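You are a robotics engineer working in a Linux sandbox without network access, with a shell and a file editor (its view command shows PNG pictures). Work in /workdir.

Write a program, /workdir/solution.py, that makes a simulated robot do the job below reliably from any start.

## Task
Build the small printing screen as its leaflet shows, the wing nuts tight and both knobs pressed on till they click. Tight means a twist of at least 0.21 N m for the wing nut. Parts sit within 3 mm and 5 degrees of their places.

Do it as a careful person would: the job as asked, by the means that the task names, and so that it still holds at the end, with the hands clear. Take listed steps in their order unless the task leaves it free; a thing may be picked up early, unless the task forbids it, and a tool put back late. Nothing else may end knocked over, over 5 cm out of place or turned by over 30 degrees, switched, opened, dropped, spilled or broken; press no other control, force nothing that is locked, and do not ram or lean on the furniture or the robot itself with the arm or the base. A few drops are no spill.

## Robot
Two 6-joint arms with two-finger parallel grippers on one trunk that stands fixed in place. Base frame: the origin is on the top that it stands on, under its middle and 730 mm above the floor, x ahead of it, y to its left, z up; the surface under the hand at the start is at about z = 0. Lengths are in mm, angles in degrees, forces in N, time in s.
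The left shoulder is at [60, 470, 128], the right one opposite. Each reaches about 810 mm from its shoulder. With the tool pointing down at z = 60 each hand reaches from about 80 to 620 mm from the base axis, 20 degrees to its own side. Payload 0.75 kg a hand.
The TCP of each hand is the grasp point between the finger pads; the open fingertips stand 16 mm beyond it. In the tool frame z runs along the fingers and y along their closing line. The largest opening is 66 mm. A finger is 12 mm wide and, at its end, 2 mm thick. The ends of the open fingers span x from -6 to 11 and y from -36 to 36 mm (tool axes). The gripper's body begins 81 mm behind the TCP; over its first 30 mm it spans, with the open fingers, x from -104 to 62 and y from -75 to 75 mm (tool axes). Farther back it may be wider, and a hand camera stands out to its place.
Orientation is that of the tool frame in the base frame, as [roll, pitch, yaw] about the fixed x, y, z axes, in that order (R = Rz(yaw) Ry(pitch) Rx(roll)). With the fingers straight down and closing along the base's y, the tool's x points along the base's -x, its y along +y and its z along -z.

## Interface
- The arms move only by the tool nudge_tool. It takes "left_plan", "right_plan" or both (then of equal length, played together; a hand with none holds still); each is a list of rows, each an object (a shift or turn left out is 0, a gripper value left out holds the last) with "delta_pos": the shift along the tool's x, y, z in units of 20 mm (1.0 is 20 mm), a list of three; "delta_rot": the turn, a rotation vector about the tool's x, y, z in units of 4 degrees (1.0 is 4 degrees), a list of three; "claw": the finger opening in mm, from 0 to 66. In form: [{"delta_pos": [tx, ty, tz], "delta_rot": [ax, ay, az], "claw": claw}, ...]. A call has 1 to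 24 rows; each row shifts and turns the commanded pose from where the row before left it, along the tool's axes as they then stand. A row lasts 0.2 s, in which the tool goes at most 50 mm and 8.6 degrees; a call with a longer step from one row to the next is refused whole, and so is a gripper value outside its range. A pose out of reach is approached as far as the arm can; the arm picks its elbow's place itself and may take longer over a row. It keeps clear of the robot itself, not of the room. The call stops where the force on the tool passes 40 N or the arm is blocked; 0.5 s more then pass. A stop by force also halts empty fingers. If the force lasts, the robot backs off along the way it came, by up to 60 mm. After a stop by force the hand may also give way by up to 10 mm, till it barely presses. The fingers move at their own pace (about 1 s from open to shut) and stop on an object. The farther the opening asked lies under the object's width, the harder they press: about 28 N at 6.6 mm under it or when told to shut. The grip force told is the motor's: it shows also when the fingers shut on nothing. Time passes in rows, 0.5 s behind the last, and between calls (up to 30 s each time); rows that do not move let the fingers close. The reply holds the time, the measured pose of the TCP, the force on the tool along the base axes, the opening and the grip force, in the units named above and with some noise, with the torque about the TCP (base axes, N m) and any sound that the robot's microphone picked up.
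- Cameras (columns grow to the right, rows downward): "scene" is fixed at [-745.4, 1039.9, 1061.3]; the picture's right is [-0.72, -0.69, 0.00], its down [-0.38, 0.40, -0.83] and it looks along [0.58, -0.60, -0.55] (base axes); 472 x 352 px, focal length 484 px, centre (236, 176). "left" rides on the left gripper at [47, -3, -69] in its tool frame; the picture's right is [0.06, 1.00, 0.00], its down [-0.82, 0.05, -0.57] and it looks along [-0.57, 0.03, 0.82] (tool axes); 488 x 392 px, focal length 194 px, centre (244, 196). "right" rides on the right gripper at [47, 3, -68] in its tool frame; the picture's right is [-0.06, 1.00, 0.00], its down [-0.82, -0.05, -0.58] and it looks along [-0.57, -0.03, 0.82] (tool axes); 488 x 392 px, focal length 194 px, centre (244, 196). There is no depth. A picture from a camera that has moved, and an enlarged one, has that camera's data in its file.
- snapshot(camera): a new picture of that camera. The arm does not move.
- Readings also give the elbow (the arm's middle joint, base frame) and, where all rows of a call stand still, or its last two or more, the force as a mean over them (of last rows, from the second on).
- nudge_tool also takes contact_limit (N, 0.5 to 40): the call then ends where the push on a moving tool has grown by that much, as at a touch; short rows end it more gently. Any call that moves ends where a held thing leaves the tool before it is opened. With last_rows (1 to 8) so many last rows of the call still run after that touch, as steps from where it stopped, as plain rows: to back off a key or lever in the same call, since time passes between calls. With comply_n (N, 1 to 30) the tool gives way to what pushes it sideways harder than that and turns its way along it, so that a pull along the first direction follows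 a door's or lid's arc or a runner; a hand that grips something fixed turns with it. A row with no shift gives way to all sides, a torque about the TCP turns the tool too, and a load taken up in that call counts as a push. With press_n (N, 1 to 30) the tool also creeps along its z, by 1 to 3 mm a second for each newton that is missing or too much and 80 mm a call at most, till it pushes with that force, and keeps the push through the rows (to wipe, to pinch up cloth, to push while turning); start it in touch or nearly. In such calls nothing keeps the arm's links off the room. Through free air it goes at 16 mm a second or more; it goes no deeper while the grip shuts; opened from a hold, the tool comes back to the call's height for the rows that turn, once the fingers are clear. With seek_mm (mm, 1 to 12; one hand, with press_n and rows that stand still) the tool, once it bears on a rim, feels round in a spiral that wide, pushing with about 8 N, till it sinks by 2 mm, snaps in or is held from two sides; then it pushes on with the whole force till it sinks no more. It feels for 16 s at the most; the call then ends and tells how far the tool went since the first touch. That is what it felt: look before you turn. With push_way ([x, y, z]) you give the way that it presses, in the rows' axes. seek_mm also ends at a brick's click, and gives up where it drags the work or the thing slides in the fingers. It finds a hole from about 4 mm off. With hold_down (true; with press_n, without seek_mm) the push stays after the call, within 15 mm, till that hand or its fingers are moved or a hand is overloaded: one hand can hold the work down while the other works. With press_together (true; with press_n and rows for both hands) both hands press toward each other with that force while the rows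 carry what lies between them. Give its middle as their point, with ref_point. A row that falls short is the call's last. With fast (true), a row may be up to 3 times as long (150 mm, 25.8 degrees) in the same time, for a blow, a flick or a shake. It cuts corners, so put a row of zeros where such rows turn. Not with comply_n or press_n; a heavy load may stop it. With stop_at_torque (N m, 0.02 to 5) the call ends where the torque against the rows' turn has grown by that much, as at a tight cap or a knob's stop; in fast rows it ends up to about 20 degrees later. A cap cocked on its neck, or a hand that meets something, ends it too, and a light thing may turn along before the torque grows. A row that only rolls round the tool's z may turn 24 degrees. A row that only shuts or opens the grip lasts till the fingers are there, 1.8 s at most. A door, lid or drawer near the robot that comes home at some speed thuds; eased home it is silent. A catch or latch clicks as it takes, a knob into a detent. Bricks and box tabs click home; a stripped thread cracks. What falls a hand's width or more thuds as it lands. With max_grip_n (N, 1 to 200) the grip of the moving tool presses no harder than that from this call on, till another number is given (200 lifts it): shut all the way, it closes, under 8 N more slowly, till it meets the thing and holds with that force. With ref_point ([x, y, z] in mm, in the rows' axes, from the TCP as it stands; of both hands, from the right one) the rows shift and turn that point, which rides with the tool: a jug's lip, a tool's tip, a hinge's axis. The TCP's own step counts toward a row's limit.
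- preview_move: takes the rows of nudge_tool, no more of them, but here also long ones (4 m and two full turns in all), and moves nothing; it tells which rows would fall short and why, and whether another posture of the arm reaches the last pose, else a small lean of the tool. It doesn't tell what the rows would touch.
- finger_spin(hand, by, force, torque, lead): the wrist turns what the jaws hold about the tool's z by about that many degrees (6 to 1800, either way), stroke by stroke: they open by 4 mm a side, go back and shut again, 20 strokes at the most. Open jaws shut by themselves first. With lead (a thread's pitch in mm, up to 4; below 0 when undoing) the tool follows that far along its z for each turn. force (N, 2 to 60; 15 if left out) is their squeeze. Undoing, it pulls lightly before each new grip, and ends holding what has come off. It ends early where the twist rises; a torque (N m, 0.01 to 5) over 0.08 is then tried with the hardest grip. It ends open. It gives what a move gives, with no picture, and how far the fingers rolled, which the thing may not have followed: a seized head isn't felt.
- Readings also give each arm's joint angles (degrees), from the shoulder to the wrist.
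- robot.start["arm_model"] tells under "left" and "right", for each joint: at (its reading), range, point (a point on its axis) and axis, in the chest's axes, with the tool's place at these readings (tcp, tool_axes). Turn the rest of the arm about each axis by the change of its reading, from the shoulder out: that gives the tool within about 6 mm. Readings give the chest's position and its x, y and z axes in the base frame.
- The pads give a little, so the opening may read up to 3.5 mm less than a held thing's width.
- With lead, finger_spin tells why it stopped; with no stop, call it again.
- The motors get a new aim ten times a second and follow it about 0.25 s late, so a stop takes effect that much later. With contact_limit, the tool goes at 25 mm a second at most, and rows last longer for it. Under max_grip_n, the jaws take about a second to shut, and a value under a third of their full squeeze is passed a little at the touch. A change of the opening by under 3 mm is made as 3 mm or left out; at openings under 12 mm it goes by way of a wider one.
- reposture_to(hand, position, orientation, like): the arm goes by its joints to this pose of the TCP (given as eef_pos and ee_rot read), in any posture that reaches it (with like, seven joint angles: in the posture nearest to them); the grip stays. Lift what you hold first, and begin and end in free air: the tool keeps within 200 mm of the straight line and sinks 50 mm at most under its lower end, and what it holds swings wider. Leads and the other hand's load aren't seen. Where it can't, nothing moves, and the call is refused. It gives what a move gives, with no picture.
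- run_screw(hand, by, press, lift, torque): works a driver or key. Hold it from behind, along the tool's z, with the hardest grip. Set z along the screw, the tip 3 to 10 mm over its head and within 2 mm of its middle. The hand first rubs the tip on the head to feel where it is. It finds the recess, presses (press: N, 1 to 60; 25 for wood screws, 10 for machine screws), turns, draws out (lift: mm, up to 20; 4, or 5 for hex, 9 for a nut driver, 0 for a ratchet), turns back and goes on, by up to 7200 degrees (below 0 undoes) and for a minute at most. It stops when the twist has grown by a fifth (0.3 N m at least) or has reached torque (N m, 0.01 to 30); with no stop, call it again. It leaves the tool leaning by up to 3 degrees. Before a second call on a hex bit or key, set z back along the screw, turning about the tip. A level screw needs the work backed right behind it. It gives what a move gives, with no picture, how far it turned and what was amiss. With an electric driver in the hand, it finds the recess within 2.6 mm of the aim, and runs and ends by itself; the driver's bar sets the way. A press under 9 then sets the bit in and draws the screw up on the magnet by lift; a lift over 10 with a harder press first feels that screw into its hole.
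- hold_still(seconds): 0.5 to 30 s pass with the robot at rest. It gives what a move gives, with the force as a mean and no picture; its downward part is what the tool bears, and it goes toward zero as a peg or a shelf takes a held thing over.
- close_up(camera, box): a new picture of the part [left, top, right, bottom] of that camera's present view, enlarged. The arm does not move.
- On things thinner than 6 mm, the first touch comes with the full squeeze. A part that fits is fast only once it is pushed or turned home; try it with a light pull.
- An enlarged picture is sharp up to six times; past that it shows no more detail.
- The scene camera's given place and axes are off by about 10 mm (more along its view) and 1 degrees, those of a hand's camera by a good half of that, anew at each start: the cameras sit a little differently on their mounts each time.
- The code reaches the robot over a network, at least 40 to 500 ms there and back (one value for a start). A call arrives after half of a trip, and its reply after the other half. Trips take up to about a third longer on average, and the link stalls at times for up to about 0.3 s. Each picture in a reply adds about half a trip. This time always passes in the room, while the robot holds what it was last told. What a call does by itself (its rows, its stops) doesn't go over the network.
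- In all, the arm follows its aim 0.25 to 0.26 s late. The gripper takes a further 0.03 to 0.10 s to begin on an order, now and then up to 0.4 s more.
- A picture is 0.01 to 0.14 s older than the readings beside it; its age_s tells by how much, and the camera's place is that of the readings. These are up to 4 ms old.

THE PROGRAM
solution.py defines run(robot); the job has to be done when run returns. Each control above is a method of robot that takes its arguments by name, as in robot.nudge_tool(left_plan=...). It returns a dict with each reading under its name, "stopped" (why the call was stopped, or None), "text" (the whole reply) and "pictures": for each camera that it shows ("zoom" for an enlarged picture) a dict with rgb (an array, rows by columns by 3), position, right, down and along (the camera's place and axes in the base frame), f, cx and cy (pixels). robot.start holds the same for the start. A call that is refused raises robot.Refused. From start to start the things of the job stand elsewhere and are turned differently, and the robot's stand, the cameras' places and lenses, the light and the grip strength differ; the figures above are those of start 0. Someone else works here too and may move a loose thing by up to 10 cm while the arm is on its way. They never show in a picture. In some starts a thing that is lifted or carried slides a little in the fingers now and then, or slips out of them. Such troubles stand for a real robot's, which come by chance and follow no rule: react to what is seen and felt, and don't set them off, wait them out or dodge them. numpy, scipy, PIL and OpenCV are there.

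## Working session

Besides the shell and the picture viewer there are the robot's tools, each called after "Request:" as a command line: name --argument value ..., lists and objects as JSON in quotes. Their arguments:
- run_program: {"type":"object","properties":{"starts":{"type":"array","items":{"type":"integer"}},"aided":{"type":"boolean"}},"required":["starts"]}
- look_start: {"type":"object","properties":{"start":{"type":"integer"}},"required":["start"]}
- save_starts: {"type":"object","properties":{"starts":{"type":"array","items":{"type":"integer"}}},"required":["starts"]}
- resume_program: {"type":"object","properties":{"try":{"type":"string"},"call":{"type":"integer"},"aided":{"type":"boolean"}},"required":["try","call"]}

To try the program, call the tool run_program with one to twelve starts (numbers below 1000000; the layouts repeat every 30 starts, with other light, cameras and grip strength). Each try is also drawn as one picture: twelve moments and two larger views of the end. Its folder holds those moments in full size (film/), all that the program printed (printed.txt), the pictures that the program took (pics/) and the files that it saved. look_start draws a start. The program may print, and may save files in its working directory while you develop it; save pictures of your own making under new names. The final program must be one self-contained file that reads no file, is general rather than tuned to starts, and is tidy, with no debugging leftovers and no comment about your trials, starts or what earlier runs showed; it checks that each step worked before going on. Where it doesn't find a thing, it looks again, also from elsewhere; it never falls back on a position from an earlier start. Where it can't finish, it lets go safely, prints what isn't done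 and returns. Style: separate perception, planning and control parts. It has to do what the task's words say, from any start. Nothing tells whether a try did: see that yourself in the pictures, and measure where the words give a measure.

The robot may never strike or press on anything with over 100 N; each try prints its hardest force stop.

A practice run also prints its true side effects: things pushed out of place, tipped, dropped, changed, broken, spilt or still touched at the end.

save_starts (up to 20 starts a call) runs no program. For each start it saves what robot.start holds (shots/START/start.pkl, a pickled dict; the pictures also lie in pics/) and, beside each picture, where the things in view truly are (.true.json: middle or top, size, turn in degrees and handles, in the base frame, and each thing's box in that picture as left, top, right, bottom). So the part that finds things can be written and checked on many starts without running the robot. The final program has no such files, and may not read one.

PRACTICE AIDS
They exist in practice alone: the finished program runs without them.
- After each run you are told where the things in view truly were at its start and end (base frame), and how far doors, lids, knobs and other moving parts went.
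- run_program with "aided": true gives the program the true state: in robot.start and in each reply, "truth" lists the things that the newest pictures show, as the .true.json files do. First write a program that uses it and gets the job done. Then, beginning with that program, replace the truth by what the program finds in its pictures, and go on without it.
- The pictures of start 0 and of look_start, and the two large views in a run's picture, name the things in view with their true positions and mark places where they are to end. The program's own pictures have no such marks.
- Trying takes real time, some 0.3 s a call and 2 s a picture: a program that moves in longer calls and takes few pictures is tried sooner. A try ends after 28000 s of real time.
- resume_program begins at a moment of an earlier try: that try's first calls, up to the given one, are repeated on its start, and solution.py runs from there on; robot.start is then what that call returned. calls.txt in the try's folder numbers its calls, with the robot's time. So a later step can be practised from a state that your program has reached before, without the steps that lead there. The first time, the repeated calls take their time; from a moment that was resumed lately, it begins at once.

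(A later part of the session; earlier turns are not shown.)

```bash
cd /workdir; cat src/h_arm.py src/i_skills.py
```

```text
# ======================================================================================
# Control: one arm
# ======================================================================================


COMPLIANCE = np.array([0.126, 0.126, 0.115, 0.7, 0.43, 1.0])
RUN_UP = np.array([0.4, 0.8, 0.8, 0.7, 0.7, 0.7])


class Blocked(Exception):
    """A move could not be planned, or was stopped on its way."""


def read_pose(reply, side):
    R = Rotation.from_euler("xyz", reply[side + "_ee_rot"], degrees=True).as_matrix()
    return pose(R, reply[side + "_eef_pos"])


class Arm:
    """Moves a hand to true poses, making up for the joints' offsets and their friction."""

    def __init__(self, robot, side, room):
        self.robot, self.side, self.room = robot, side, room
        self.take(robot.start)
        self.calibration = Calibration(side, self.read, camera_pose(robot.start["pictures"][side]))
        self.command = self.read
        self.aim, self.lag, self.in_step = self.q, np.zeros(6), False
        self.sounds = ""
        first = robot.start["pictures"][side]
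        self.lens = (first["f"], np.array([first["cx"], first["cy"]]), np.array(first["rgb"].shape[1::-1], float))

    def take(self, reply):
        side = self.side
        self.reply = {key: value for key, value in reply.items() if key != "pictures"}
        self.read = read_pose(reply, side)
        self.gap, self.squeeze = reply[side + "_finger_gap"], reply[side + "_finger_force"]
        rough = np.array(reply[side + "_joint angles"])[[0, 1, 3, 4, 5, 6]] * JOINT_SIGN[side]
        weight = 1 / np.array([0.08, 0.08, 0.08, 0.04, 0.04, 0.04])
        J = jacobian(side, rough) * weight[:, None]
        miss = weight * pose_error(self.read, forward(side, rough))
        self.q = rough + np.linalg.solve(J.T @ J + np.eye(6) / 0.04 ** 2, J.T @ miss)

    @property
    def tool(self):
        return self.calibration.tool(self.q)

    def slack(self, q):
        """Middle and half width of the range of commands within which a joint stays at q."""
        load = gravity_load(self.side, q)
        middle = np.array([0, -0.2, 0, 0, 0, 0]) - load * COMPLIANCE + self.lag
        return middle, np.array([0.17, 0.23 + 0.081 * abs(load[1]), 0.47, 0.2, 0.28, 0.17])

    def joints(self, tool):
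        q = self.calibration.joints(tool)
        if not within_limits(q, -3):
            raise Blocked("a pose is out of reach")
        return q

    def rows_to(self, aims):
        """Rows for a list of joint commands, split where a step is too long for one row."""
        rows, command, last = [], self.command, self.aim
        for aim in aims:
            for parts in itertools.count(1):
                poses = [command] + [forward(self.side, q) for q in np.linspace(last, aim, parts + 1)[1:]]
                steps = [inverse(a) @ b for a, b in zip(poses, poses[1:])]
                turns = [vector_of(step[:3, :3]) for step in steps]
                if max(norm(step[:3, 3]) for step in steps) < 48 and max(map(norm, turns)) < 8.3:
                    break
                if parts > 60:
                    raise Blocked("the command is too far from the joints")
            rows += [({"delta_pos": (step[:3, 3] / 20).tolist(), "delta_rot": (turn / 4).tolist()}, end, q)
                     for step, turn, end, q in zip(steps, turns, poses[1:], np.linspace(last, aim, parts + 1)[1:])]
            command, last = poses[-1], aim
        return rows

    def play(self, rows, **options):
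        reply = self.robot.nudge_tool(**{self.side + "_plan": rows}, **options)
        self.take(reply)
        self.sounds += str(reply.get("heard", ""))
        stopped = reply["stopped"] or ("out of reach" in reply["text"] and "the hand fell short of a pose")
        if stopped:
            self.aim = self.q + self.slack(self.q)[0]
            self.command, self.in_step = forward(self.side, self.aim), False
        return stopped

    def send(self, aims, rest=0, claw=None, check=False, **options):
        """Plays joint commands; raises Blocked where the robot stops them."""
        rows = self.rows_to(aims)
        rows += [({}, *(rows[-1][1:] if rows else (self.command, self.aim)))] * rest
        if claw is not None:
            rows[0] = (dict(rows[0][0], claw=float(claw)), *rows[0][1:])
        for k in range(0, len(rows), 24):
            batch = rows[k:k + 24]
            plan = [row for row, _, _ in batch]
            if check and "would fall short" in self.robot.preview_move(**{self.side + "_plan": plan})["text"]:
                raise Blocked("a move would fall short")
            stopped = self.play(plan, **options)
            if stopped:
                raise Blocked(stopped)
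            self.command, self.aim = batch[-1][1:]

    def follow(self, path, rest=0, claw=None):
        """Goes through joint readings; each command leads its joint by the friction."""
        aims, last, lead = [], self.q, np.zeros(6)
        for q in path:
            middle, half = self.slack(q)
            lead = np.where(np.abs(q - last) > 0.02, np.sign(q - last), lead)
            last = np.where(np.abs(q - last) > 0.02, q, last)
            aims.append(q + middle + 0.85 * lead * half)
        self.send(aims, rest, claw, check=norm(path[-1] - self.q) > 8)

    def sync(self):
        """Makes the robot's command known, in free air: where it is, or after a stop a little higher."""
        swung = [forward(self.side, self.q - (0, a, -b, 0, 0, 0)) for a, b in ((2, 0), (6, 4), (12, 8))]
        for goal in [self.command] if self.in_step else [shift(z=15) @ self.read] + swung:
            turn = Rotation.from_matrix(goal[:3, :3]).as_euler("xyz", degrees=True)
            if within_limits(solve_joints(self.side, goal), -3):
                try:
                    self.take(self.robot.reposture_to(hand=self.side, position=goal[:3, 3].tolist(), orientation=turn.tolist(),
                                                      like=list(self.reply[self.side + "_joint angles"])))
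                except self.robot.Refused:
                    continue
                self.command, self.aim, self.lag, self.in_step = goal, solve_joints(self.side, goal), np.zeros(6), True
                return

    def line(self, goal, step=10.0, rest=0, claw=None):
        """A straight move that slows down toward its end."""
        start = self.tool
        miss = pose_error(goal, start)
        count = int(np.ceil(max(norm(miss[:3]) / step, norm(miss[3:]) / 5, 1)))
        self.follow([self.joints(blend(start, goal, t)) for t in eased(count)], rest, claw)

    def swing(self, goal, step=40.0, rest=0, claw=None, load=TIP):
        """A move round the shoulder, for long ways at a safe height."""
        path = self.room.route(self.side, self.q, self.joints(goal), load, step)
        if path is None:
            raise Blocked("no clear way to a pose")
        self.follow(path, rest, claw)

    def above(self, tool, rise):
        """The pose this much higher: straight above, or swung up by the shoulder where that is out of reach."""
        straight = shift(z=rise) @ tool
        if within_limits(self.calibration.joints(straight), 1):
            return straight
        return self.swung_up(tool, rise)

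    def swung_up(self, tool, rise):
        q = self.joints(tool)
        q[1] += rise / jacobian(self.side, q)[2, 1]
        return self.calibration.tool(q)

    def settle(self, goal, across, points=((0, 0, 0),), tries=14):
        """Runs up to a pose from above, learning the joints' lag, till these points of the tool are in line."""
        q = self.joints(goal)
        for attempt in range(tries):
            middle, half = self.slack(q)
            self.send([q + middle + half - (2 * half + RUN_UP) * t for t in (1, 1, 0.5, 0)], rest=1)
            self.lag = np.clip(self.lag + (q - self.q) * max(0.8 / (attempt + 1) ** 0.8, 0.25), -1.5, 1.5)
            low = goal[2, 3] - self.tool[2, 3]
            miss = apply(goal, points) - apply(self.swung_up(self.tool, low), points)
            worst = max(np.linalg.norm(miss * (1, 1, 0.5), axis=1).max() / across, abs(low) / 2.5)
            if worst < 1 + attempt / 12:
                break
        note('settled', attempt + 1, worst, self.lag)

    def come_down(self, goal, across, rise=13.0, beyond=0.0):
        """Lines the tool up over a goal and lowers it there, or a little beyond."""
        self.settle(self.swung_up(goal, rise), across, tries=6)
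        self.dip(self.tool[2, 3] - goal[2, 3] + beyond)

    def dip(self, depth, force=0.0):
        """Lowers the tool by the shoulder alone, which keeps it on its line, and presses with this force."""
        goal = self.q.copy()
        goal[1] += depth / -jacobian(self.side, self.q)[2, 1]
        middle, half = self.slack(goal)
        self.send([goal + middle + (0, half[1], 0, 0, 0, 0) + self.give(goal, force)], rest=1)

    def give(self, q, force):
        """How far the commands must lead the joints for the tool to press down with this force."""
        return -COMPLIANCE * np.degrees(jacobian(self.side, q)[2]) * force / 1000

    def roll(self, angle, step=23.0, **options):
        """Turns the tool about its own axis; tells whether it was stopped on the way."""
        count = int(np.ceil(abs(angle) / step))
        stopped = self.play([{"delta_rot": [0, 0, angle / count / 4]}] * count, **options)
        if not stopped:
            self.aim = self.aim + (0, 0, 0, 0, 0, angle)
            self.command = self.command @ pose(rot_z(angle))
        return stopped

    def relax(self):
        """Takes the push off all joints."""
        self.send([self.q + self.slack(self.q)[0]])

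        self.play([{"claw": float(opening)}, {}])
        return self.gap

    @property
    def torque(self):
        """The torque (N m) about the upright axis that resists a clockwise turn."""
        return self.reply[self.side + "_moment"][2]

    def picture_of(self, data, blockers=()):
        q = self.calibration.joints_of_picture(data)
        tool = self.calibration.tool(q)
        picture = Picture(data, tool @ self.calibration.mount(), finger_blockers(tool, self.gap) + list(blockers))
        picture.q, picture.tool = q, tool
        return picture

    def look(self):
        return self.picture_of(self.robot.snapshot(camera=self.side)["pictures"][self.side])

    def enlarged(self, points, camera):
        """The data of a close-up that holds these points, as seen from this camera pose."""
        focus, centre, size = self.lens
        Y = apply(inverse(camera), points)
        uv = np.clip(focus * Y[:, :2] / np.maximum(Y[:, 2:], 1) + centre, 0, size)
        half = size / 2 * np.clip(((uv.max(0) - uv.min(0) + 6) / size).max(), 1 / 6, 1)
        middle = np.clip((uv.max(0) + uv.min(0)) / 2, half, size - half)
        box = np.r_[middle - half, middle + half].tolist()
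        return self.robot.close_up(camera=self.side, box=box)["pictures"]["zoom"]

    def look_closely(self, points):
        return self.picture_of(self.enlarged(points, self.tool @ self.calibration.mount()))
# ======================================================================================
# Control: looking at, taking, carrying and placing parts
# ======================================================================================

NUT_GRIP_HEIGHT = 18.5
TWIST_WANTED = 0.38
STEADYING_FORCE = 10.0


class Missed(Exception):
    """A step did not turn out as planned; the parts must be looked for again."""


def around(T, kind, margin=9.0):
    """Points round a part, to frame a close-up."""
    return apply(T, kind.middle + (kind.corners - kind.middle) * (1 + 2 * margin / kind.size))


def pin_places(kind):
    """Where the pins go through a part."""
    return np.array([(x * (kind.size[0] / 2 - 14), 0, 0) for x in ((1, -1) if kind in BARS else (0,))], float)


class Hand:
    """The skills of one arm."""

    def __init__(self, arm, scene):
        self.arm, self.scene, self.side, self.room = arm, scene, arm.side, arm.room
        self.part, self.held, self.width, self.origin = None, None, 0.0, None
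        self.parked = False

    # ---- moving ----

    def load(self):
        tips = fingertips(round(self.arm.gap))
        return tips if self.part is None else np.vstack([tips, apply(self.held, self.part.kind.corners)])

    def raised(self, tool, height=CARRY_HEIGHT):
        """The pose over this one at which fingers and load are at least this high."""
        return self.arm.above(tool, max(0, height - apply(tool, self.load())[:, 2].min()))

    def rise(self, height=CARRY_HEIGHT):
        arm = self.arm
        if not arm.in_step:
            arm.sync()
        if self.raised(arm.tool, height)[2, 3] > arm.tool[2, 3] + 4:
            arm.line(self.raised(arm.tool, height))

    def travel(self, goal, claw=None):
        """Goes up, over everything, and down to the goal."""
        arm, self.parked = self.arm, False
        miss = pose_error(goal, arm.tool)
        if norm(miss[:2]) > 15 or norm(miss[3:]) > 8 or not arm.in_step:
            self.rise()
            arm.swing(self.raised(goal), 30.0, claw=claw, load=self.load())
            arm.sync()
        if norm(pose_error(goal, arm.tool)) > 2.5 or claw is not None and abs(arm.gap - claw) > 2:
            arm.line(goal, claw=claw)

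    def park(self):
        if not self.parked:
            self.rise(115)
            self.arm.swing(from_shoulder(self.side, 14, 320, 230), load=self.load())
            self.parked = True

    # ---- looking ----

    def check_pose(self, part, least=0.5):
        """Fits a part's pose anew from where the hand is; tells whether it was there."""
        kind = part.kind
        picture = self.arm.look() if kind in BARS else self.arm.look_closely(around(part.pose, kind))
        search = (7, 5, 3, 2, 1.2) if kind in BARS else (6, 4, 2.5, 1.5, 0.8, 0.4)
        starts = [part.pose @ shift(x=x) for x in ((0, -7, 7, -18, 18) if kind in BARS else (0,))]
        fit = best_fit([picture], kind.model, starts, (1, 1, 6, 6, 6, 2), search, self.scene.blockers([part]))
        keep('check', picture, (kind.model, fit.pose))
        note('check', kind.name, fit.quality, fit.count, pose_error(fit.pose, part.pose))
        if fit.quality > least:
            part.pose, part.seen_closely = fit.pose, True
        return fit.quality > least

    def inspect(self, part, view):
        """Finds out what a roughly known small part is and how it lies; tells whether one was there."""
        p, others = part.middle, self.scene.blockers([part])
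        self.travel(view, 66)
        picture = self.arm.look_closely(p + WASHER.corners * (2.8, 2.8, 8) - (0, 0, 10))
        floors = dict.fromkeys((self.scene.floor_under(p, [part]), 0.0, RAIL_TOP))
        found = next(filter(None, (small_part_at(picture, p, floor, part.kind, others) for floor in floors)), None)
        keep('inspect', picture, *([(found.kind.model, found.pose)] if found else []))
        note('inspect', self.side, part.kind.name, p, *([found.kind.name, found.middle - p, tilt_of(found.pose)] if found else []))
< truncated lines 315-355 >
...ch, blockers)
            fit = again if again.quality > fit.quality + 0.05 else fit
        keep('panel', pictures[0], (model, fit.pose))
        note('panel', fit.quality, fit.count, pose_error(fit.pose, start))
        if fit.quality < 0.45:
            raise Missed("the panel is not where it was")
        scene.move_panel(fit.pose)

    # ---- taking and letting go ----

    def grasp(self, part, grip):
        """Shuts the fingers on a part, after a last look at it from just above."""
        arm, kind, before = self.arm, part.kind, part.pose
        self.travel(arm.above(grip.tool_for(before), 45), grip.opening)
        if not self.check_pose(part):
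            raise Missed(f"a {kind.name} is not where it was")
        tool = shift(*(part.middle - apply(before, kind.middle))) @ grip.tool_for(before)
        if kind in BARS or kind is NUT:
            tool = turned_about(part.middle, rot_z(pose_error(part.pose, before)[5])) @ tool
        arm.come_down(tool, 1.2, beyond=1.5 * grip.touch)
        if grip.touch:
            arm.relax()
        note('at grip', pose_error(tool, arm.tool))
        arm.set_grip(0)
        note('gripped', arm.gap, arm.squeeze, pose_error(tool, arm.tool))
        if not -7 < arm.gap - grip.width < 2.5:
            raise Missed(f"the fingers did not close on a {kind.name}")
        self.part, self.width, self.origin = part, arm.gap, part.pose
        self.held = squared(kind, inverse(arm.tool) @ part.pose)

    def take(self, part, grip):
        self.grasp(part, grip)
        self.rise()
        self.width = self.arm.gap if abs(self.arm.gap - self.width) < 5 else self.width
        self.check_hold()

    def check_hold(self):
        if abs(self.arm.gap - self.width) > 3.5:
            self.part = None
            raise Missed("a part slipped out of the fingers")

    def release(self):
        self.part.pose = self.arm.tool @ self.held
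        self.part = None
        self.arm.set_grip(min(self.width + 13, 66))

    def put(self, goal):
        """Sets the held part down so that it has this pose when it is let go."""
        arm, kind, planned = self.arm, self.part.kind, goal @ inverse(self.held)
        floor = self.scene.floor_under(apply(goal, kind.middle), [self.part])
        self.travel(arm.above(planned, 30))
        self.look_at_hold()
        for share in (1, 0.66, 0.33, 0):
            tool = blend(planned, goal @ inverse(self.held), share)
            lowest = min(kind.model.lowest(tool @ self.held), apply(tool, fingertips(round(arm.gap)))[:, 2].min())
            tool = shift(z=floor - lowest) @ tool
            if self.room.reachable(self.side, tool, 1):
                break
        arm.come_down(tool, 2.5, 7, 1.5)
        note('put', share, pose_error(tool, arm.tool), 'tilt', tilt_of(arm.tool @ self.held))
        arm.relax()
        self.release()
        self.rise()

    def pull_panel(self, bar, grip, goal):
        """Slides the panel to a goal by one of its bars."""
        arm, scene = self.arm, self.scene
        self.grasp(bar, grip)
        self.part, start = None, levelled(scene.panel, 0)
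        handle = inverse(start) @ shift(z=2) @ arm.tool
        miss = pose_error(goal, start)
        count = int(max(norm(miss[:2]) / 8, abs(miss[5]) / 2)) + 1
        arm.follow([arm.joints(blend(start, goal, t) @ handle) for t in np.r_[0, eased(count)]], rest=1)
        arm.dip(2)
        scene.move_panel(levelled(arm.tool @ inverse(handle), 0))
        arm.set_grip(grip.opening)
        self.rise(100)
        self.measure_panel([arm.look()])

    # ---- mounting ----

    def aim(self, seat):
        """Looks at the held part and its pins together; `seat` is its goal in the panel's frame.

        Returns that goal as this arm sees it.
        """
        kind, arm = self.part.kind, self.arm
        goal = self.scene.panel @ seat
        view = goal @ inverse(self.held)
        if kind in BARS:
            view = arm.above(view, kind.drop + 32)
        else:
            beside = shift(*(apply(goal, (0, 0, kind.drop)) - apply(view, (14, 0, 50)))) @ view
            view = beside if self.room.reachable(self.side, beside, 1) else arm.above(view, kind.drop + 32)
        self.travel(view)
        self.check_hold()
        now = arm.tool @ self.held
        if kind in BARS:
            end = pin_places(kind)[int(self.held[0, 0] > 0)]
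            points = [apply(T @ shift(*end), WASHER.corners * (1.5, 1.5, 10)) for T in (now, goal)]
        else:
            points = [around(now, kind, 5), apply(goal, WASHER.corners * (1.2, 1.2, 5))]
        pictures = [arm.look(), arm.look_closely(np.vstack(points))]
        if not self.measure_hold(pictures):
            raise Missed(f"the {kind.name} in the fingers can't be made out")
        self.measure_panel(pictures)
        goal = self.scene.panel @ seat
        hiding = self.things_before_panel([]) + [(part.kind.model, part.pose, -0.5) for part in self.scene.mounted()]
        hiding = [thing for thing in hiding if kind is not KNOB or thing[0] is not SHORT_BAR.model]
        fit = fit_model(pictures, kind.pins, goal, (0.05, 0.05, 0.1, 0.8, 0.8, 0.4), (1.5, 1, 0.6, 0.4), None, hiding)
        keep('pins', pictures[1], (kind.pins, fit.pose))
        note('pins', fit.quality, fit.count, pose_error(fit.pose, goal))
        return fit.pose if fit.quality > 0.5 else goal

    def heights_over(self, goal):
        """How far the held part is above its goal, at each pin."""
        places = pin_places(self.part.kind)
        return (apply(self.arm.tool @ self.held, places) - apply(goal, places))[:, 2]

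    def set_on_pins(self, goal):
        """Lines the held part up just above the pins and dips it onto them."""
        arm, kind = self.arm, self.part.kind
        entry = shift(z=kind.drop) @ goal @ inverse(self.held)
        pins = apply(self.held, pin_places(kind))
        arm.settle(arm.swung_up(entry, 6 if kind in (NUT, KNOB) else 4.5), 0.7 if kind in BARS else 0.45, pins)
        arm.dip(self.heights_over(goal).mean() - kind.drop + (1 if kind is NUT else 6 if kind in BARS else 5))
        note('dipped', pose_error(arm.tool @ self.held, goal))

    def is_on_pins(self, goal):
        kind = self.part.kind
        self.look_at_hold()
        note('on pins', self.heights_over(goal) - kind.drop, tilt_of(self.arm.tool @ self.held))
        return self.heights_over(goal).max() < kind.drop - 1.8 and tilt_of(self.arm.tool @ self.held) < 10

    def slide_to(self, goal, height):
        """Moves the held part along its pins to this height over a goal."""
        self.arm.line(shift(z=height) @ goal @ inverse(self.held), 6)
        note('slid', height, pose_error(self.arm.tool @ self.held, goal))

    def seat_bar(self, goal):
        """Slides a bar down its studs, bearing outward so that the laps' shoulders clear each other."""
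        outward = unit((goal[:3, 3] - self.scene.panel[:3, 3]) * (1, 1, 0))
        for along in (0, 1.5, -1.5, 0):
            self.slide_to(shift(*2.2 * outward) @ goal @ shift(x=along), 12.5)
            self.slide_to(shift(*3.0 * outward) @ goal @ shift(x=along), -1)
            self.look_at_hold()
            note('seated', self.heights_over(goal))
            if self.heights_over(goal).max() < 4:
                return True
        return False

    def click_in(self, went_too_far):
        """Pushes harder and harder till a click is heard; tells whether one was."""
        arm = self.arm
        for force in range(4, 33, 4):
            if "snap" in arm.sounds or went_too_far() or arm.reply[self.side + "_contact_force"][2] > 32:
                break
            arm.dip(1.5, force)
        note('pushed', force, arm.sounds, arm.reply[self.side + "_contact_force"])
        arm.relax()
        return "snap" in arm.sounds

    def bring_home(self, goal):
        """Takes the held part from its pins' tips as far down as it goes in the grip; tells whether it went."""
        arm, part = self.arm, self.part
        if part.kind is NUT:
            arm.send([arm.q + arm.slack(arm.q)[0] + (0, arm.slack(arm.q)[1][1] / 2, 0, 0, 0, 0)])
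            if arm.roll(min(120 - arm.q[5], 240), 15):
                raise Missed("a wing nut did not go on its thread")
            return True
        if not self.is_on_pins(goal):
            return False
        if part.kind in BARS:
            return self.seat_bar(goal)
        if part.kind is KNOB:
            arm.sounds = ""
            self.slide_to(goal, 2)
            part.fast = self.click_in(lambda: self.heights_over(goal)[0] < -4)
        return True

    def mount(self, index, seat):
        """Puts the held part on the seat with this index; `seat` is its goal in the panel's frame."""
        part, scene = self.part, self.scene
        for _ in range(4):
            goal = self.aim(seat)
            self.set_on_pins(goal)
            if self.bring_home(goal):
                break
            self.rise()
        else:
            raise Missed(f"a {part.kind.name} did not go on")
        self.arm.relax()
        self.release()
        part.seat = index
        part.pose = levelled(part.pose) if part.kind is NUT else scene.seat_pose(part.kind, index)
        self.rise()
        if not self.sits_right(part):
            part.seat, part.fast = None, False
            raise Missed(f"a {part.kind.name} does not sit right")
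        part.fast |= part.kind in (*BARS, WASHER)

    def sits_right(self, part):
        """Looks whether a part is on its seat; a wing nut may still be high on its thread."""
        kind, scene = part.kind, self.scene
        self.measure_panel([self.arm.look()])
        seen, seat = self.check_pose(part, 0.35), scene.seat_pose(kind, part.seat)
        miss = apply(inverse(seat) @ part.pose, pin_places(kind))
        across = np.linalg.norm(np.abs(miss[:, :2]) - np.abs(pin_places(kind)[:, :2]), axis=1).max()
        note('sits', seen, across, miss[:, 2], tilt_of(part.pose))
        part.pose = levelled(part.pose) if kind is NUT else seat
        return seen and across < 2.5 and miss[:, 2].max() < (8.5 if kind is NUT and not part.fast else 3)

    # ---- making fast ----

    def press_on(self, tool):
        """Brings the shut fingertips down on something whose place is tied to the panel."""
        arm, on_panel = self.arm, inverse(self.scene.panel) @ tool
        self.travel(arm.above(tool, 50), 44)
        self.measure_panel([arm.look()])
        tool = self.scene.panel @ on_panel
        arm.set_grip(0)
        arm.come_down(tool, 1.8, 6, 1)
        note('press on', pose_error(tool, arm.tool))

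    def press_knob(self, knob, tool):
        """Presses a knob home from above."""
        self.arm.sounds = ""
        self.press_on(tool)
        clicked = self.click_in(lambda: self.arm.tool[2, 3] < tool[2, 3] - 6)
        self.rise(90)
        self.arm.set_grip(44)
        knob.fast = True
        if not (self.sits_right(knob) or clicked):
            knob.seat, knob.fast = None, False
            raise Missed("a knob did not click home")

    def over_nut(self, nut, across, height, wrist):
        """The upright tool over a nut, turned by `across` to its wings, with the wrist as near this angle as may be."""
        tools = [tool_pose(nut.pose[:3, 3] + (0, 0, height), yaw_of(nut.pose) + across + flip) for flip in (0, 180)]
        return min(tools, key=lambda tool: abs(solve_joints(self.side, tool)[5] - wrist))

    def find_nut(self, nut, tool):
        """Turns the open hand to a pose's heading and measures the nut from there."""
        arm = self.arm
        turn = solve_joints(self.side, tool)[5] - solve_joints(self.side, arm.tool)[5]
        if abs(turn) > 3 and arm.roll(turn):
            raise Blocked("the hand can't turn back")
        if not self.check_pose(nut, 0.42):
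            expected = nut.pose
            for yaw in (-20, 20, -45, 45, -70, 70, 90):
                nut.pose = expected @ pose(rot_z(yaw))
                if self.check_pose(nut):
                    break
            else:
                raise Missed("a wing nut is not on its stud")
        nut.pose = levelled(nut.pose)

    def close_in(self, tool, across):
        """Brings the open fingers round a nut, unless they are there already."""
        arm = self.arm
        miss = pose_error(tool, arm.tool)
        if abs(miss[5]) > 4 and arm.roll(-miss[5]):
            raise Blocked("the hand can't turn to a wing nut")
        if norm(miss[:2]) > across or abs(miss[2]) > 1.5 or norm(miss[3:5]) > 2:
            arm.come_down(tool, 0.7 * across, 10)

    def turn_with(self, nut, action):
        """Does something with the fingers shut on a nut, and keeps track of the nut's pose."""
        arm = self.arm
        arm.set_grip(0)
        held = inverse(arm.tool) @ nut.pose
        result = action()
        nut.pose = levelled(arm.tool @ held)
        if arm.in_step:
            arm.relax()
        arm.set_grip(44)
        if not arm.in_step:
            arm.sync()
        return result

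    def spin_nut(self, nut):
        """Half a turn by the wings' tips; tells whether the nut met resistance."""
        arm = self.arm
        self.find_nut(nut, self.over_nut(nut, 90, NUT_GRIP_HEIGHT, -65))
        tool = self.over_nut(nut, 90, NUT_GRIP_HEIGHT, arm.q[5])
        self.close_in(tool, 1.4)
        note('spin', pose_error(tool, arm.tool), 'height', nut.pose[2, 3] - self.scene.seat_pose(NUT, nut.seat)[2, 3])
        return bool(self.turn_with(nut, lambda: arm.roll(min(180, 155 - arm.q[5]), 10, stop_at_torque=0.12)))

    def twist_nut(self, nut):
        """Up to a sixth of a turn by the boss, till the twist is well over the least; returns the twist read."""
        arm = self.arm
        self.find_nut(nut, self.over_nut(nut, -15, NUT_GRIP_HEIGHT, -40))
        tool = self.over_nut(nut, -15, NUT_GRIP_HEIGHT, arm.q[5]) @ shift(x=-3.2)
        self.close_in(tool, 1.0)

        def twist_harder():
            unloaded, turned_by, twists = arm.torque, 0, [0.0]
            while turned_by < 66 and min(twists[-2:]) < TWIST_WANTED and twists[-1] < TWIST_WANTED + 0.08:
                step = 6 if twists[-1] < 0.2 else 3 if twists[-1] < TWIST_WANTED else 1
                turned_by += step
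                if arm.roll(step):
                    break
                twists.append(arm.torque)
            note('twist', arm.gap, unloaded, twists)
            return max(twists)
        return self.turn_with(nut, twist_harder)

    def screw_down(self, nut):
        """Runs a started nut down and tightens it."""
        resisting = False
        for _ in range(26):
            if not resisting:
                resisting = self.spin_nut(nut)
                continue
            twist_read = self.twist_nut(nut)
            if twist_read >= TWIST_WANTED:
                nut.fast = True
                return
            resisting = twist_read > 0.16
        raise Missed("a wing nut does not get tight")
```

```bash
cd /workdir; sed -n 76,135p src/i_skills.py; cat src/j_job.py
```

```text
        note('check', kind.name, fit.quality, fit.count, pose_error(fit.pose, part.pose))
        if fit.quality > least:
            part.pose, part.seen_closely = fit.pose, True
        return fit.quality > least

    def inspect(self, part, view):
        """Finds out what a roughly known small part is and how it lies; tells whether one was there."""
        p, others = part.middle, self.scene.blockers([part])
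        self.travel(view, 66)
        picture = self.arm.look_closely(p + WASHER.corners * (2.8, 2.8, 8) - (0, 0, 10))
        floors = dict.fromkeys((self.scene.floor_under(p, [part]), 0.0, RAIL_TOP))
        found = next(filter(None, (small_part_at(picture, p, floor, part.kind, others) for floor in floors)), None)
        keep('inspect', picture, *([(found.kind.model, found.pose)] if found else []))
        note('inspect', self.side, part.kind.name, p, *([found.kind.name, found.middle - p, tilt_of(found.pose)] if found else []))
        if found:
            part.kind, part.pose, part.seen_closely = found.kind, found.pose, True
        return bool(found)

    def measure_hold(self, pictures):
        """Fits where the part sits between the fingers."""
        kind = self.part.kind
        pictures = [picture.relative_to(picture.tool) for picture in pictures]
        search = (5, 3, 2, 1.2, 0.7, 0.4)
        fit = fit_model(pictures, kind.model, self.held, (2, 6, 3, 4, 1, 4), search)
        if fit.quality < 0.62:
            turns = (-8, 8) if kind in BARS else (-25, 25)
            slides = [shift(x, 0, z) @ self.held for x, z in ((7, 0), (-7, 0), (0, 6), (0, -5))]
            slides += [pose(rot_y(turn)) @ self.held for turn in turns]
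            again = best_fit(pictures, kind.model, slides, (3, 12, 4, 6, 1, 5), search)
            fit = again if again.quality > fit.quality + 0.08 else fit
        keep('hold', pictures[-1], (kind.model, fit.pose))
        note('hold', fit.quality, fit.count, pose_error(fit.pose, self.held))
        if fit.quality > 0.35:
            self.held = fit.pose
        return fit.quality > 0.35

    def look_at_hold(self):
        arm, kind = self.arm, self.part.kind
        self.check_hold()
        return self.measure_hold([arm.look() if kind in BARS else arm.look_closely(around(arm.tool @ self.held, kind, 7))])

    def things_before_panel(self, modelled):
        held = [(self.part.kind.model, self.arm.tool @ self.held, 0.7)] if self.part else []
        return held + self.scene.blockers([self.part] + modelled)

    def measure_panel(self, pictures):
        """Fits the panel's pose as this arm sees it from here."""
        scene = self.scene
        model, modelled = scene.assembly()
        blockers, start = self.things_before_panel(modelled), levelled(scene.panel, 0)
        search = (6, 4, 3, 2, 1.2, 0.7, 0.4)
        fit = fit_model(pictures, model, start, (0.5, 0.5, 3, 5, 5, 2), search, None, blockers)
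        if fit.quality < 0.6:
            starts = [shift(x, y) @ start for x, y in rectangle(7, 7)] + [start @ pose(rot_z(turn)) for turn in (-4, 4)]
            again = best_fit(pictures, model, starts, (0.5, 0.5, 4, 8, 8, 2), search, blockers)
            fit = again if again.quality > fit.quality + 0.05 else fit
        keep('panel', pictures[0], (model, fit.pose))
        note('panel', fit.quality, fit.count, pose_error(fit.pose, start))
        if fit.quality < 0.45:
            raise Missed("the panel is not where it was")
# ======================================================================================
# The job
# ======================================================================================

SURVEY_VIEWS = ((8, 290, 0, -14), (8, 390, 0, 0), (8, 480, 0, 12), (33, 480, 0, 12), (60, 480, 0, 12), (66, 390, 0, 0),
                (37, 390, 0, 0), (37, 290, 0, -14), (66, 290, 0, -14), (55, 330, 140, 0), (25, 330, 150, 0))
MOST_STEPS, MOST_SETBACKS = 60, 8


class Job:
    def __init__(self, robot):
        self.robot, self.room, self.scene = robot, Room(), Scene()
        self.hands = {side: Hand(Arm(robot, side, self.room), self.scene) for side in SHOULDER}
        self.planner = Planner(self.scene, self.room)
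        self.surveys, self.trying = 0, None

    def hand(self, side):
        """The hand that is to work next, with the other one out of its way."""
        self.hands[other(side)].park()
        self.hands[side].parked = False
        return self.hands[side]

    # ---- getting to know the robot and the table ----

    def stencil_in_first_pictures(self):
        """Roughly where the panel lies, from the picture that shows most of its stencil."""
        patches = []
        for data in self.robot.start["pictures"].values():
            picture = Picture(data, camera_pose(data))
            mask = stencil_mask(picture)
            if mask.sum() > 100:
                middle, length, width, _ = footprint(picture, mask, PANEL_TOP)
                patches += [(length * width, middle)] * bool(length < 260)
        return np.r_[max(patches, key=lambda patch: patch[0])[1], 0]

    def learn_camera_mount(self, arm):
        for opening in (36, 28, 44):
            arm.set_grip(opening)
            around_fingers = np.array([(x, y, z) for x, z in ((26, 16), (-22, 5)) for y in (-42, 42)])
            quality = arm.calibration.fit_mount(arm.enlarged(around_fingers, arm.calibration.given_mount), arm.gap)
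            note('mount', quality)
            if quality > 0.75:
                break
        arm.set_grip(66)

    def look_from(self, hand, view):
        """A picture from a tool pose, or None where the arm doesn't get there."""
        try:
            if not hand.arm.in_step:
                hand.arm.sync()
            hand.arm.swing(view, rest=1)
        except Blocked as trouble:
            note('view blocked', trouble)
            return None
        return hand.arm.look()

    def calibrate_arms(self):
        """Learns both arms' errors by looking at the panel from many postures."""
        centre, sightings = self.stencil_in_first_pictures(), []
        calibrations = [hand.arm.calibration for hand in self.hands.values()]
        for hand in self.hands.values():
            hand.park()
        for side in SHOULDER:
            self.learn_camera_mount(self.hand(side).arm)
            for view in panel_views(self.room, side, centre):
                picture = self.look_from(self.hands[side], view)
                fit = picture and find_panel(picture, self.scene.panel)
                if fit:
                    sightings.append(Sighting(self.hands[side].arm.calibration, picture.q, picture.camera, fit))
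                    self.scene.panel, misses = calibrate(calibrations, sightings)
            note('calibrated', len(sightings), misses)
            self.room.joint_offsets[side] = self.hands[side].arm.calibration.errors[:6]

    def survey(self):
        """Looks over the whole table with both hands, from somewhat other places each time."""
        pictures, vary = [], (0, 1, -1)[self.surveys % 3]
        self.surveys += 1
        for side in SHOULDER:
            hand = self.hand(side)
            hand.rise(115)
            hand.arm.set_grip(66)
            views = [from_shoulder(side, azimuth + 4 * vary, radius, 220, (turn - 25 * vary) * JOINT_SIGN[side][0], lean)
                     for azimuth, radius, turn, lean in SURVEY_VIEWS]
            taken = [picture for picture in (self.look_from(hand, view) for view in views) if picture]
            tint = table_tint(taken)
            for picture in taken:
                picture.table_tint = tint
            pictures += taken
        survey_table(self.scene, self.room, pictures)
        note('survey', self.scene.panel[:2, 3], yaw_of(self.scene.panel), 'wall', self.room.wall, *[f'{p.kind.name}{p.middle.round()}' for p in self.scene.loose()])

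    # ---- single steps ----

    def inspect(self, part):
        p = np.r_[part.middle[:2], self.scene.floor_under(part.middle, [part]) + 5]
        views = {side: viewing_pose(self.room, side, p, p[2] + 75) for side in SHOULDER}
        side = min(views, key=lambda side: views[side][0] + 8 * self.hands[side].parked)
        self.scene.parts.remove(part)
        if views[side][0] < np.inf and self.hand(side).inspect(part, views[side][1]):
            if all(norm(part.middle - known.middle) > 8 for known in self.scene.loose() if known.seen_closely):
                self.scene.parts.append(part)

    def carry_out(self, transfer):
        hand, part, kind = self.hand(transfer.side), transfer.part, transfer.part.kind
        note('transfer', transfer.side, kind.name, part.middle, 'tilt', tilt_of(part.pose), '->', transfer.seat, transfer.goal[:3, 3], tilt_of(transfer.goal), 'cost', transfer.cost, 'leans', tilt_of(transfer.grip.tool_for(part.pose)), tilt_of(transfer.grip.tool_for(transfer.goal)))
        seat = inverse(self.scene.panel) @ transfer.goal
        self.trying = transfer.grip.tool_for(part.pose)
        hand.take(part, transfer.grip)
        if transfer.seat is not None:
            hand.mount(transfer.seat, seat)
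        else:
            hand.put(transfer.goal)
            part.pose = shift(*(part.middle - apply(transfer.goal, kind.middle))[:2]) @ transfer.at_rest
            part.seen_closely = kind in BARS
        self.trying = None

    def clear_away(self, part, reserved):
        if not part.seen_closely:
            return self.inspect(part)
        transfer = self.planner.clearing(part, reserved)
        if transfer is None:
            raise Missed(f"a {part.kind.name} in the way can't be moved")
        self.carry_out(transfer)

    def shift_panel(self):
        """Takes a step toward having the panel where both arms can work on it; tells whether there is a way."""
        plan = self.planner.panel_shift()
        if plan:
            pull, hit, swept = plan
            note('shift', pull.side, self.scene.panel[:2, 3], yaw_of(self.scene.panel), '->', pull.goal[:2, 3], yaw_of(pull.goal), len(hit))
            if hit:
                self.clear_away(hit[0], swept)
            else:
                self.hand(pull.side).pull_panel(pull.part, pull.grip, pull.goal)
        return bool(plan)

    def tighten(self, nut):
        """One hand holds the frame down while the other one screws the nut on."""
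        scene, place = self.scene, nut.pose[:3, 3]
        side = self.planner.turning_arm(scene.panel, nut.seat) or min(SHOULDER, key=lambda side: radius_of(side, place))
        hand, helper = self.hand(side), self.hands[other(side)]
        hand.travel(hand.over_nut(nut, 90, NUT_GRIP_HEIGHT + 25, -65), 44)
        steady = self.planner.steadying_pose(helper.side, scene.panel, place, scene.blocks())
        if steady is not None:
            helper.press_on(steady)
            helper.arm.dip(1, STEADYING_FORCE)
        hand.screw_down(nut)
        note('helper', hand.arm.reply[helper.side + '_contact_force'])
        hand.rise()
        if steady is not None:
            helper.park()
        if not hand.sits_right(nut):
            nut.fast = False
            raise Missed("a wing nut is not down on its washer")

    def press_home(self, knob):
        side, tool = self.planner.pressing_pose(knob)
        self.hand(side).press_knob(knob, tool)

    def advance(self, kind):
        """Does the next thing toward having all parts of this kind on the panel and fast."""
        scene, planner = self.scene, self.planner
        if kind in SMALL_PARTS and not planner.workable(scene.panel, SMALL_PARTS) and self.shift_panel():
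            return
        for part in scene.mounted(kind):
            if not part.fast:
                return self.tighten(part) if kind is NUT else self.press_home(part)
        for seat in scene.open_seats(kind):
            for part in planner.in_the_way(kind, seat):
                return self.clear_away(part, cells_under(scene.panel, 130, 100))
        unknown = [part for part in scene.loose() if not part.seen_closely]
        for part in unknown:
            if part.kind is kind:
                return self.inspect(part)
        transfer = planner.next_transfer(kind)
        if transfer:
            return self.carry_out(transfer)
        if unknown and kind in SMALL_PARTS and not scene.loose(kind):
            return self.inspect(unknown[0])
        if not (scene.loose(kind) and not planner.workable(scene.panel, [kind]) and self.shift_panel()):
            raise Missed(f"no {kind.name} is in sight and within reach")

    def come_free(self):
        """Puts back what a hand holds, and gets both hands clear."""
        for hand in sorted(self.hands.values(), key=lambda hand: hand.part is None):
            if hand.part:
                try:
                    hand.check_hold()
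                    hand.put(hand.origin)
                except (Missed, Blocked):
                    hand.part = None
            if not hand.parked:
                hand.arm.set_grip(np.clip(hand.arm.gap + 12, 20, 66))
                hand.rise(115)
        for hand in self.hands.values():
            hand.park()

    def do_stage(self, kind):
        """Mounts all parts of a kind, starting afresh after each setback; tells whether it got done."""
        setbacks, upset = 0, False
        for _ in range(MOST_STEPS):
            if not self.scene.unfinished_seats(kind) or setbacks > MOST_SETBACKS:
                break
            try:
                if upset:
                    self.come_free()
                    self.survey()
                    upset = False
                checkpoint(self, kind.name.replace(' ', ''))
                self.advance(kind)
            except (Missed, Blocked) as trouble:
                note('SETBACK', trouble)
                print(f"Trying again: {trouble}.")
                self.planner.failed_poses += [] if self.trying is None else [self.trying]
                setbacks, upset, self.trying = setbacks + 1, True, None
        return not self.scene.unfinished_seats(kind)

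    def build(self):
        for kind in LEAFLET_ORDER:
            if not self.do_stage(kind):
                break
        self.come_free()
        for kind in LEAFLET_ORDER:
            missing = len(self.scene.unfinished_seats(kind))
            if missing:
                print(f"Not done: {missing} of the {kind.name}s.")


def run(robot):
    job = Job(robot)
    job.calibrate_arms()
    job.survey()
    job.build()
```

```bash
cd /workdir; cat src/c_edges.py src/d_calibration.py src/e_detect.py
```

```text
# ======================================================================================
# Perception: pictures, and fitting a model's pose to their edges
# ======================================================================================


class Picture:
    """A picture, its camera's pose, and the posed models that may hide things in it."""

    def __init__(self, data, camera, blockers=()):
        self.rgb = np.ascontiguousarray(data["rgb"][..., :3])
        self.f, self.centre = data["f"], np.array([data["cx"], data["cy"]], float)
        self.size = np.array(self.rgb.shape[1::-1])
        self.camera, self.blockers = camera, list(blockers)
        self.smooth = cv2.GaussianBlur(np.sqrt(self.rgb.astype(np.float32) + 8) * 16, (0, 0), 0.8)
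        steps = np.linalg.norm(self.smooth[2:] - self.smooth[:-2], axis=2)
        self.faint = 3.0 + 1.5 * float(np.percentile(steps, 40))

    def relative_to(self, frame):
        """The same picture with all poses given in another frame."""
        other, back = copy.copy(self), inverse(frame)
        other.camera = back @ self.camera
        other.blockers = [(model, back @ T, margin) for model, T, margin in self.blockers]
        return other

    def project(self, X):
        Y = apply(inverse(self.camera), X)
        return self.centre + self.f * Y[..., :2] / np.maximum(Y[..., 2:], 1e-3)

    def inside(self, uv, border=3.0):
        return np.all((uv > border) & (uv < self.size - border), axis=-1)

    def on_plane(self, uv, z):
        """Where the rays through these pixels meet the height z."""
        uv = np.asarray(uv, float)
        rays = np.concatenate([(uv - self.centre) / self.f, np.ones_like(uv[..., :1])], -1) @ self.camera[:3, :3].T
        return self.camera[:3, 3] + rays * (z - self.camera[2, 3]) / np.minimum(rays[..., 2:], -1e-3)

    def hidden(self, X, extra=()):
        hidden = np.zeros(len(X), bool)
        for model, T, margin in self.blockers + list(extra):
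            back = inverse(T)
            hidden |= model.hides(apply(back, self.camera[:3, 3]), apply(back, X), margin)
        return hidden

    def shows(self, X, border=3.0):
        return self.inside(self.project(X), border) & ~self.hidden(X)

    def colours(self, uv):
        grid = (uv - 0.5).astype(np.float32)
        return cv2.remap(self.smooth, grid[..., 0], grid[..., 1], cv2.INTER_LINEAR, borderMode=cv2.BORDER_REPLICATE)


def edge_samples(picture, model, T, blockers, limit=350):
    """Evenly spaced points (model frame) on the edges that the picture should show."""
    eye = apply(inverse(T), picture.camera[:3, 3])
    a, b, weight, owner = model.edges_seen_from(eye)
    ua, ub = picture.project(apply(T, a)), picture.project(apply(T, b))
    length = np.linalg.norm(ub - ua, axis=1) * (picture.inside(ua) | picture.inside(ub))
    ends = np.cumsum(np.minimum(length, 200))
    if not len(ends) or ends[-1] < 10:
        return np.zeros((0, 3)), np.zeros((0, 3)), np.zeros(0)
    step = max(2.0, ends[-1] / limit)
    places = np.arange(step / 2, ends[-1], step)
    k = np.searchsorted(ends, places)
    X = b[k] + (a - b)[k] * ((ends[k] - places) / np.minimum(length[k], 200))[:, None]
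    world = apply(T, X)
    keep = picture.inside(picture.project(world), 4) & ~model.self_hidden(eye, X, owner[k])
    keep &= ~picture.hidden(world, blockers)
    return X[keep], unit(b - a)[k][keep], weight[k][keep]


def match_edges(picture, world, along, reach):
    """For each point: the nearest strong edge across its line, the line's normal, the edge's clarity."""
    uv = picture.project(world)
    tangent = unit(picture.project(world + 0.05 * along) - uv)
    normal = np.c_[tangent[:, 1], -tangent[:, 0]]
    offsets = np.arange(-np.ceil(reach) - 2, np.ceil(reach) + 2.1, 0.5)
    line = uv[:, None] + normal[:, None] * offsets[None, :, None]
    profile = sum(picture.colours(line + tangent[:, None] * s) for s in (-1.5, 0, 1.5)) / 3
    slope = np.linalg.norm(profile[:, 4:] - profile[:, :-4], axis=2)
    left, middle, right = slope[:, :-2], slope[:, 1:-1], slope[:, 2:]
    offsets = offsets[3:-3]
    merit = np.sqrt(middle) * np.exp(-0.7 * (offsets / reach) ** 2) * ((middle >= left) & (middle > right))
    rows, k = np.arange(len(uv)), merit.argmax(1)
    a, b, c = left[rows, k], middle[rows, k], right[rows, k]
    offset = offsets[k] + 0.25 * np.clip((c - a) / np.maximum(2 * b - a - c, 1e-6), -1, 1)
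    clarity = np.clip(b / picture.faint - 1, 0, 1) * (merit[rows, k] > 0)
    return uv + normal * offset[:, None], normal, clarity


class Fit:
    """A fitted pose, the share of its edges that were found, and how well the edges fix it."""

    def __init__(self, T, quality=0.0, count=0, information=None):
        self.pose, self.quality, self.count, self.information = T, quality, count, information


def fit_model(pictures, model, start, spread, search, prior=None, blockers=()):
    """Moves the model from `start` till its edges lie on those of the pictures.

    The spread says how far the pose may lie from the prior: turns about and shifts along the
    base axes at the model's origin. The search lists how far (mm) to look for edges in each round.
    """
    prior = start if prior is None else prior
    stiffness = 1 / np.array(spread, float) ** 2
    fit = Fit(start)
    for distance in search:
        T, matches = fit.pose, []
        for picture in pictures:
            X, along, weight = edge_samples(picture, model, T, blockers)
            if len(X) > 5:
                depth = np.median(apply(inverse(picture.camera) @ T, X)[:, 2])
                scale = picture.f / depth
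                reach = float(np.clip(distance * scale, 2.0, 60.0))
                found = match_edges(picture, apply(T, X), along @ T[:3, :3].T, reach)
                matches.append((picture, X, weight, reach, 0.25 + 0.08 * scale, *found))
        if not matches:
            return Fit(T)
        for _ in range(3):
            H, g, found, total = np.zeros((6, 6)), np.zeros(6), 0.0, 0.0
            for picture, X, weight, reach, noise, edge, normal, clarity in matches:
                world = apply(T, X)
                Y = apply(inverse(picture.camera), world)
                miss = ((edge - picture.project(world)) * normal).sum(1)
                pull = np.c_[normal, -(normal * Y[:, :2]).sum(1) / Y[:, 2]] * (picture.f / Y[:, 2:])
                pull = pull @ picture.camera[:3, :3].T
                J = np.c_[np.radians(np.cross(world - T[:3, 3], pull)), pull]
                w = weight * clarity / (1 + (miss / max(reach / 3, noise)) ** 2) ** 2
                w *= min(1.0, 40 / weight.sum()) / max(noise, reach / 10) ** 2
                H += J.T @ (J * w[:, None])
                g += J.T @ (w * miss)
                found += (weight * clarity * np.exp(-(miss / (2.5 * noise)) ** 2)).sum()
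                total += weight.sum()
            back = pose_error(prior, T)[[3, 4, 5, 0, 1, 2]]
            step = np.linalg.solve(H + np.diag(stiffness), g + stiffness * back)
            T = pose(rot_of(step[:3]) @ T[:3, :3], T[:3, 3] + step[3:])
        fit = Fit(T, found / total, sum(len(match[1]) for match in matches), H)
    return fit


def camera_pose(data):
    U, _, V = np.linalg.svd(np.c_[data["right"], data["down"], data["along"]])
    return pose(U @ V, data["position"])
# ======================================================================================
# Perception: where the hands and their cameras truly are
# ======================================================================================


def skew(v):
    return np.array([[0, -v[2], v[1]], [v[2], 0, -v[0]], [-v[1], v[0], 0]])


def carried(lever):
    """Turns a (turn, shift) at one point into that at a point `lever` away from it."""
    return np.block([[np.eye(3), np.zeros((3, 3))], [-np.radians(skew(lever)), np.eye(3)]])


class Calibration:
    """One arm's errors: joint offsets, sag under load, a tilted base and a shifted camera."""

    SPREAD = np.r_[[2.5] * 6, 0.01, 0.06, 0.1, 0.3, 0.25, 0.01, 0.4, 0.4, 0.01, 0.7, 0.7, 0.7,
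                   0.3, 0.3, 0.3, 0.3, 0.3, 0.3]

    def __init__(self, side, read_tool, given_camera):
        self.side = side
        self.given_mount = inverse(read_tool) @ given_camera
        self.seen_mount = self.given_mount
        self.errors = np.zeros(len(self.SPREAD))

    def base(self):
        centre = shift(*SHOULDER[self.side])
        return centre @ twist(self.errors[12:18]) @ inverse(centre)

    def mount(self):
        return twist(self.errors[18:]) @ self.seen_mount

    def joint_error(self, q):
        return self.errors[:6] + self.errors[6:12] * gravity_load(self.side, q)

    def tool(self, q):
        """The true tool pose at these joint readings."""
        return self.base() @ forward(self.side, q + self.joint_error(q))

    def joints(self, tool):
        """The joint readings at which the tool truly has this pose, or None."""
        q = solve_joints(self.side, inverse(self.base()) @ tool)
        return None if q is None else q - self.joint_error(q - self.errors[:6])

    def joints_of_picture(self, data):
        return solve_joints(self.side, camera_pose(data) @ inverse(self.given_mount))

    def sensitivity(self, q):
        """The tool's (turn, shift) for a unit of each error."""
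        tool = self.tool(q)
        J = jacobian(self.side, q + self.joint_error(q))[[3, 4, 5, 0, 1, 2]]
        return np.hstack([J, J * gravity_load(self.side, q), carried(tool[:3, 3] - SHOULDER[self.side]),
                          np.kron(np.eye(2), tool[:3, :3])])

    def fit_mount(self, data, gap):
        """Finds the camera's place from the fingertips in its picture; tells how well they matched."""
        picture, model = Picture(data, self.given_mount), finger_outlines(gap)
        X, along, _ = edge_samples(picture, model, np.eye(4), (), limit=80)
        out = unit(np.cross(X - self.given_mount[:3, 3], along)) * np.sign(X[:, 1:2])
        shifts = np.array(list(itertools.product(range(-20, 21, 2), range(-20, 21, 2), range(-15, 16, 3))), float)
        beside, within = (picture.colours(picture.project(X + way * 1.5 * out + shifts[:, None])).sum(2) for way in (1, -1))
        contrast = np.clip(np.log(beside / within), -0.15, 0.15).mean(1)
        fits = [fit_model([picture], model, shift(*shifts[k]), (0.5, 0.5, 0.5, 8, 8, 8), (2, 1.5, 1, 0.5, 0.3), np.eye(4))
                for k in np.argsort(-contrast)[:4]]
        best = max(fits, key=lambda fit: fit.quality)
        if best.quality > 0.75:
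            self.seen_mount = inverse(best.pose) @ self.given_mount
        return best.quality


class Sighting:
    """The panel as one camera saw it at known joint readings."""

    def __init__(self, calibration, q, camera, fit):
        self.calibration, self.q = calibration, q
        self.in_camera = inverse(camera) @ fit.pose
        move = carried(calibration.tool(q)[:3, 3] - fit.pose[:3, 3])
        scatter = move @ np.linalg.inv(fit.information + 1e-4 * np.eye(6)) @ move.T
        scatter += np.diag([0.15, 0.15, 0.15, 0.35, 0.35, 0.35]) ** 2
        self.whiten = np.linalg.inv(np.linalg.cholesky(scatter))

    def panel(self):
        return self.calibration.tool(self.q) @ self.calibration.mount() @ self.in_camera


def calibrate(calibrations, sightings):
    """Fits the arms' errors so that all sightings show one panel flat on the table.

    Returns the panel's pose and how far (in standard deviations) each sighting disagrees.
    """
    size = len(Calibration.SPREAD)
    first = sightings[-1].panel()
    place = np.array([first[0, 3], first[1, 3], yaw_of(first)])
    stiffness = np.r_[np.tile(Calibration.SPREAD ** -2, len(calibrations)), np.zeros(3)]
    for turn in range(10):
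        panel = flat_pose(*place)
        H = np.diag(stiffness)
        g = -stiffness * np.concatenate([c.errors for c in calibrations] + [place])
        misses = []
        for sighting in sightings:
            calibration, seen = sighting.calibration, sighting.panel()
            move = carried(calibration.tool(sighting.q)[:3, 3] - seen[:3, 3])
            miss = sighting.whiten @ move @ pose_error(panel, seen)[[3, 4, 5, 0, 1, 2]]
            J = np.zeros((6, len(g)))
            k = calibrations.index(calibration) * size
            J[:, k:k + size] = calibration.sensitivity(sighting.q)
            J[:, -3:] = -move[:, [3, 4, 2]]
            J = sighting.whiten @ J
            misses.append(norm(miss) / np.sqrt(6))
            weight = 1 / (1 + (misses[-1] / (2.5 if turn > 2 else 30)) ** 2)
            H += weight * J.T @ J
            g += weight * J.T @ miss
        step = np.linalg.solve(H, g)
        for k, calibration in enumerate(calibrations):
            calibration.errors = calibration.errors + step[k * size:(k + 1) * size]
        place = place + step[-3:]
    return flat_pose(*place), np.array(misses)
# ======================================================================================
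# Perception: finding the parts
# ======================================================================================

STENCIL = Model([Line(flat(rectangle(102, 72), PANEL_TOP))])


def mask_picture(picture, mask):
    """A picture that shows only this mask."""
    data = {"rgb": np.dstack([mask.astype(np.uint8) * 200] * 3), "f": picture.f,
            "cx": picture.centre[0], "cy": picture.centre[1]}
    return Picture(data, picture.camera, picture.blockers)


def stencil_mask(picture):
    """The largest blue patch, with its holes filled."""
    r, g, b = np.moveaxis(cv2.GaussianBlur(picture.rgb, (0, 0), 1).astype(float), 2, 0)
    blue = ((b - r) / (b + r + 10) > 0.23) & (b > 0.95 * g) & (b > 50)
    outlines, _ = cv2.findContours(blue.astype(np.uint8), cv2.RETR_EXTERNAL, cv2.CHAIN_APPROX_NONE)
    mask = np.zeros(blue.shape, np.uint8)
    if outlines:
        cv2.drawContours(mask, [max(outlines, key=cv2.contourArea)], -1, 1, -1)
    return mask


def pixels_of(mask):
    return np.argwhere(mask)[:, ::-1] + 0.5


def footprint(picture, mask, z):
    """Middle, length, width and heading of the smallest rectangle round a mask laid at height z."""
    X = picture.on_plane(pixels_of(mask), z)[:, :2].astype(np.float32)
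    middle, (a, b), angle = cv2.minAreaRect(X)
    return np.array(middle), max(a, b), min(a, b), angle + 90 * (b > a)


def find_panel(picture, guess=None, model=PANEL):
    """The panel's pose from its blue stencil and the print on it, or None."""
    mask, spread = stencil_mask(picture), (4, 4, 4, 30, 30, 20) if model is PANEL else (1, 1, 4, 30, 30, 2)
    if mask.sum() < 400:
        return None
    middle, _, _, angle = footprint(picture, mask, PANEL_TOP)
    starts = [flat_pose(*middle, angle), flat_pose(*middle, angle + 90)] + ([] if guess is None else [guess])
    rough = [fit_model([mask_picture(picture, mask)], STENCIL, T, spread, (40, 25, 12, 6, 3)) for T in starts]
    rough = max(rough, key=lambda fit: fit.quality * fit.count).pose
    fits = [fit_model([picture], model, rough @ pose(rot_z(turn)), spread, (5, 3, 2, 1, 1)) for turn in (0, 180)]
    best = max(fits, key=lambda fit: fit.quality)
    return best if best.quality > (0.6 if model is PANEL else 0.5) and best.count > 100 else None
```

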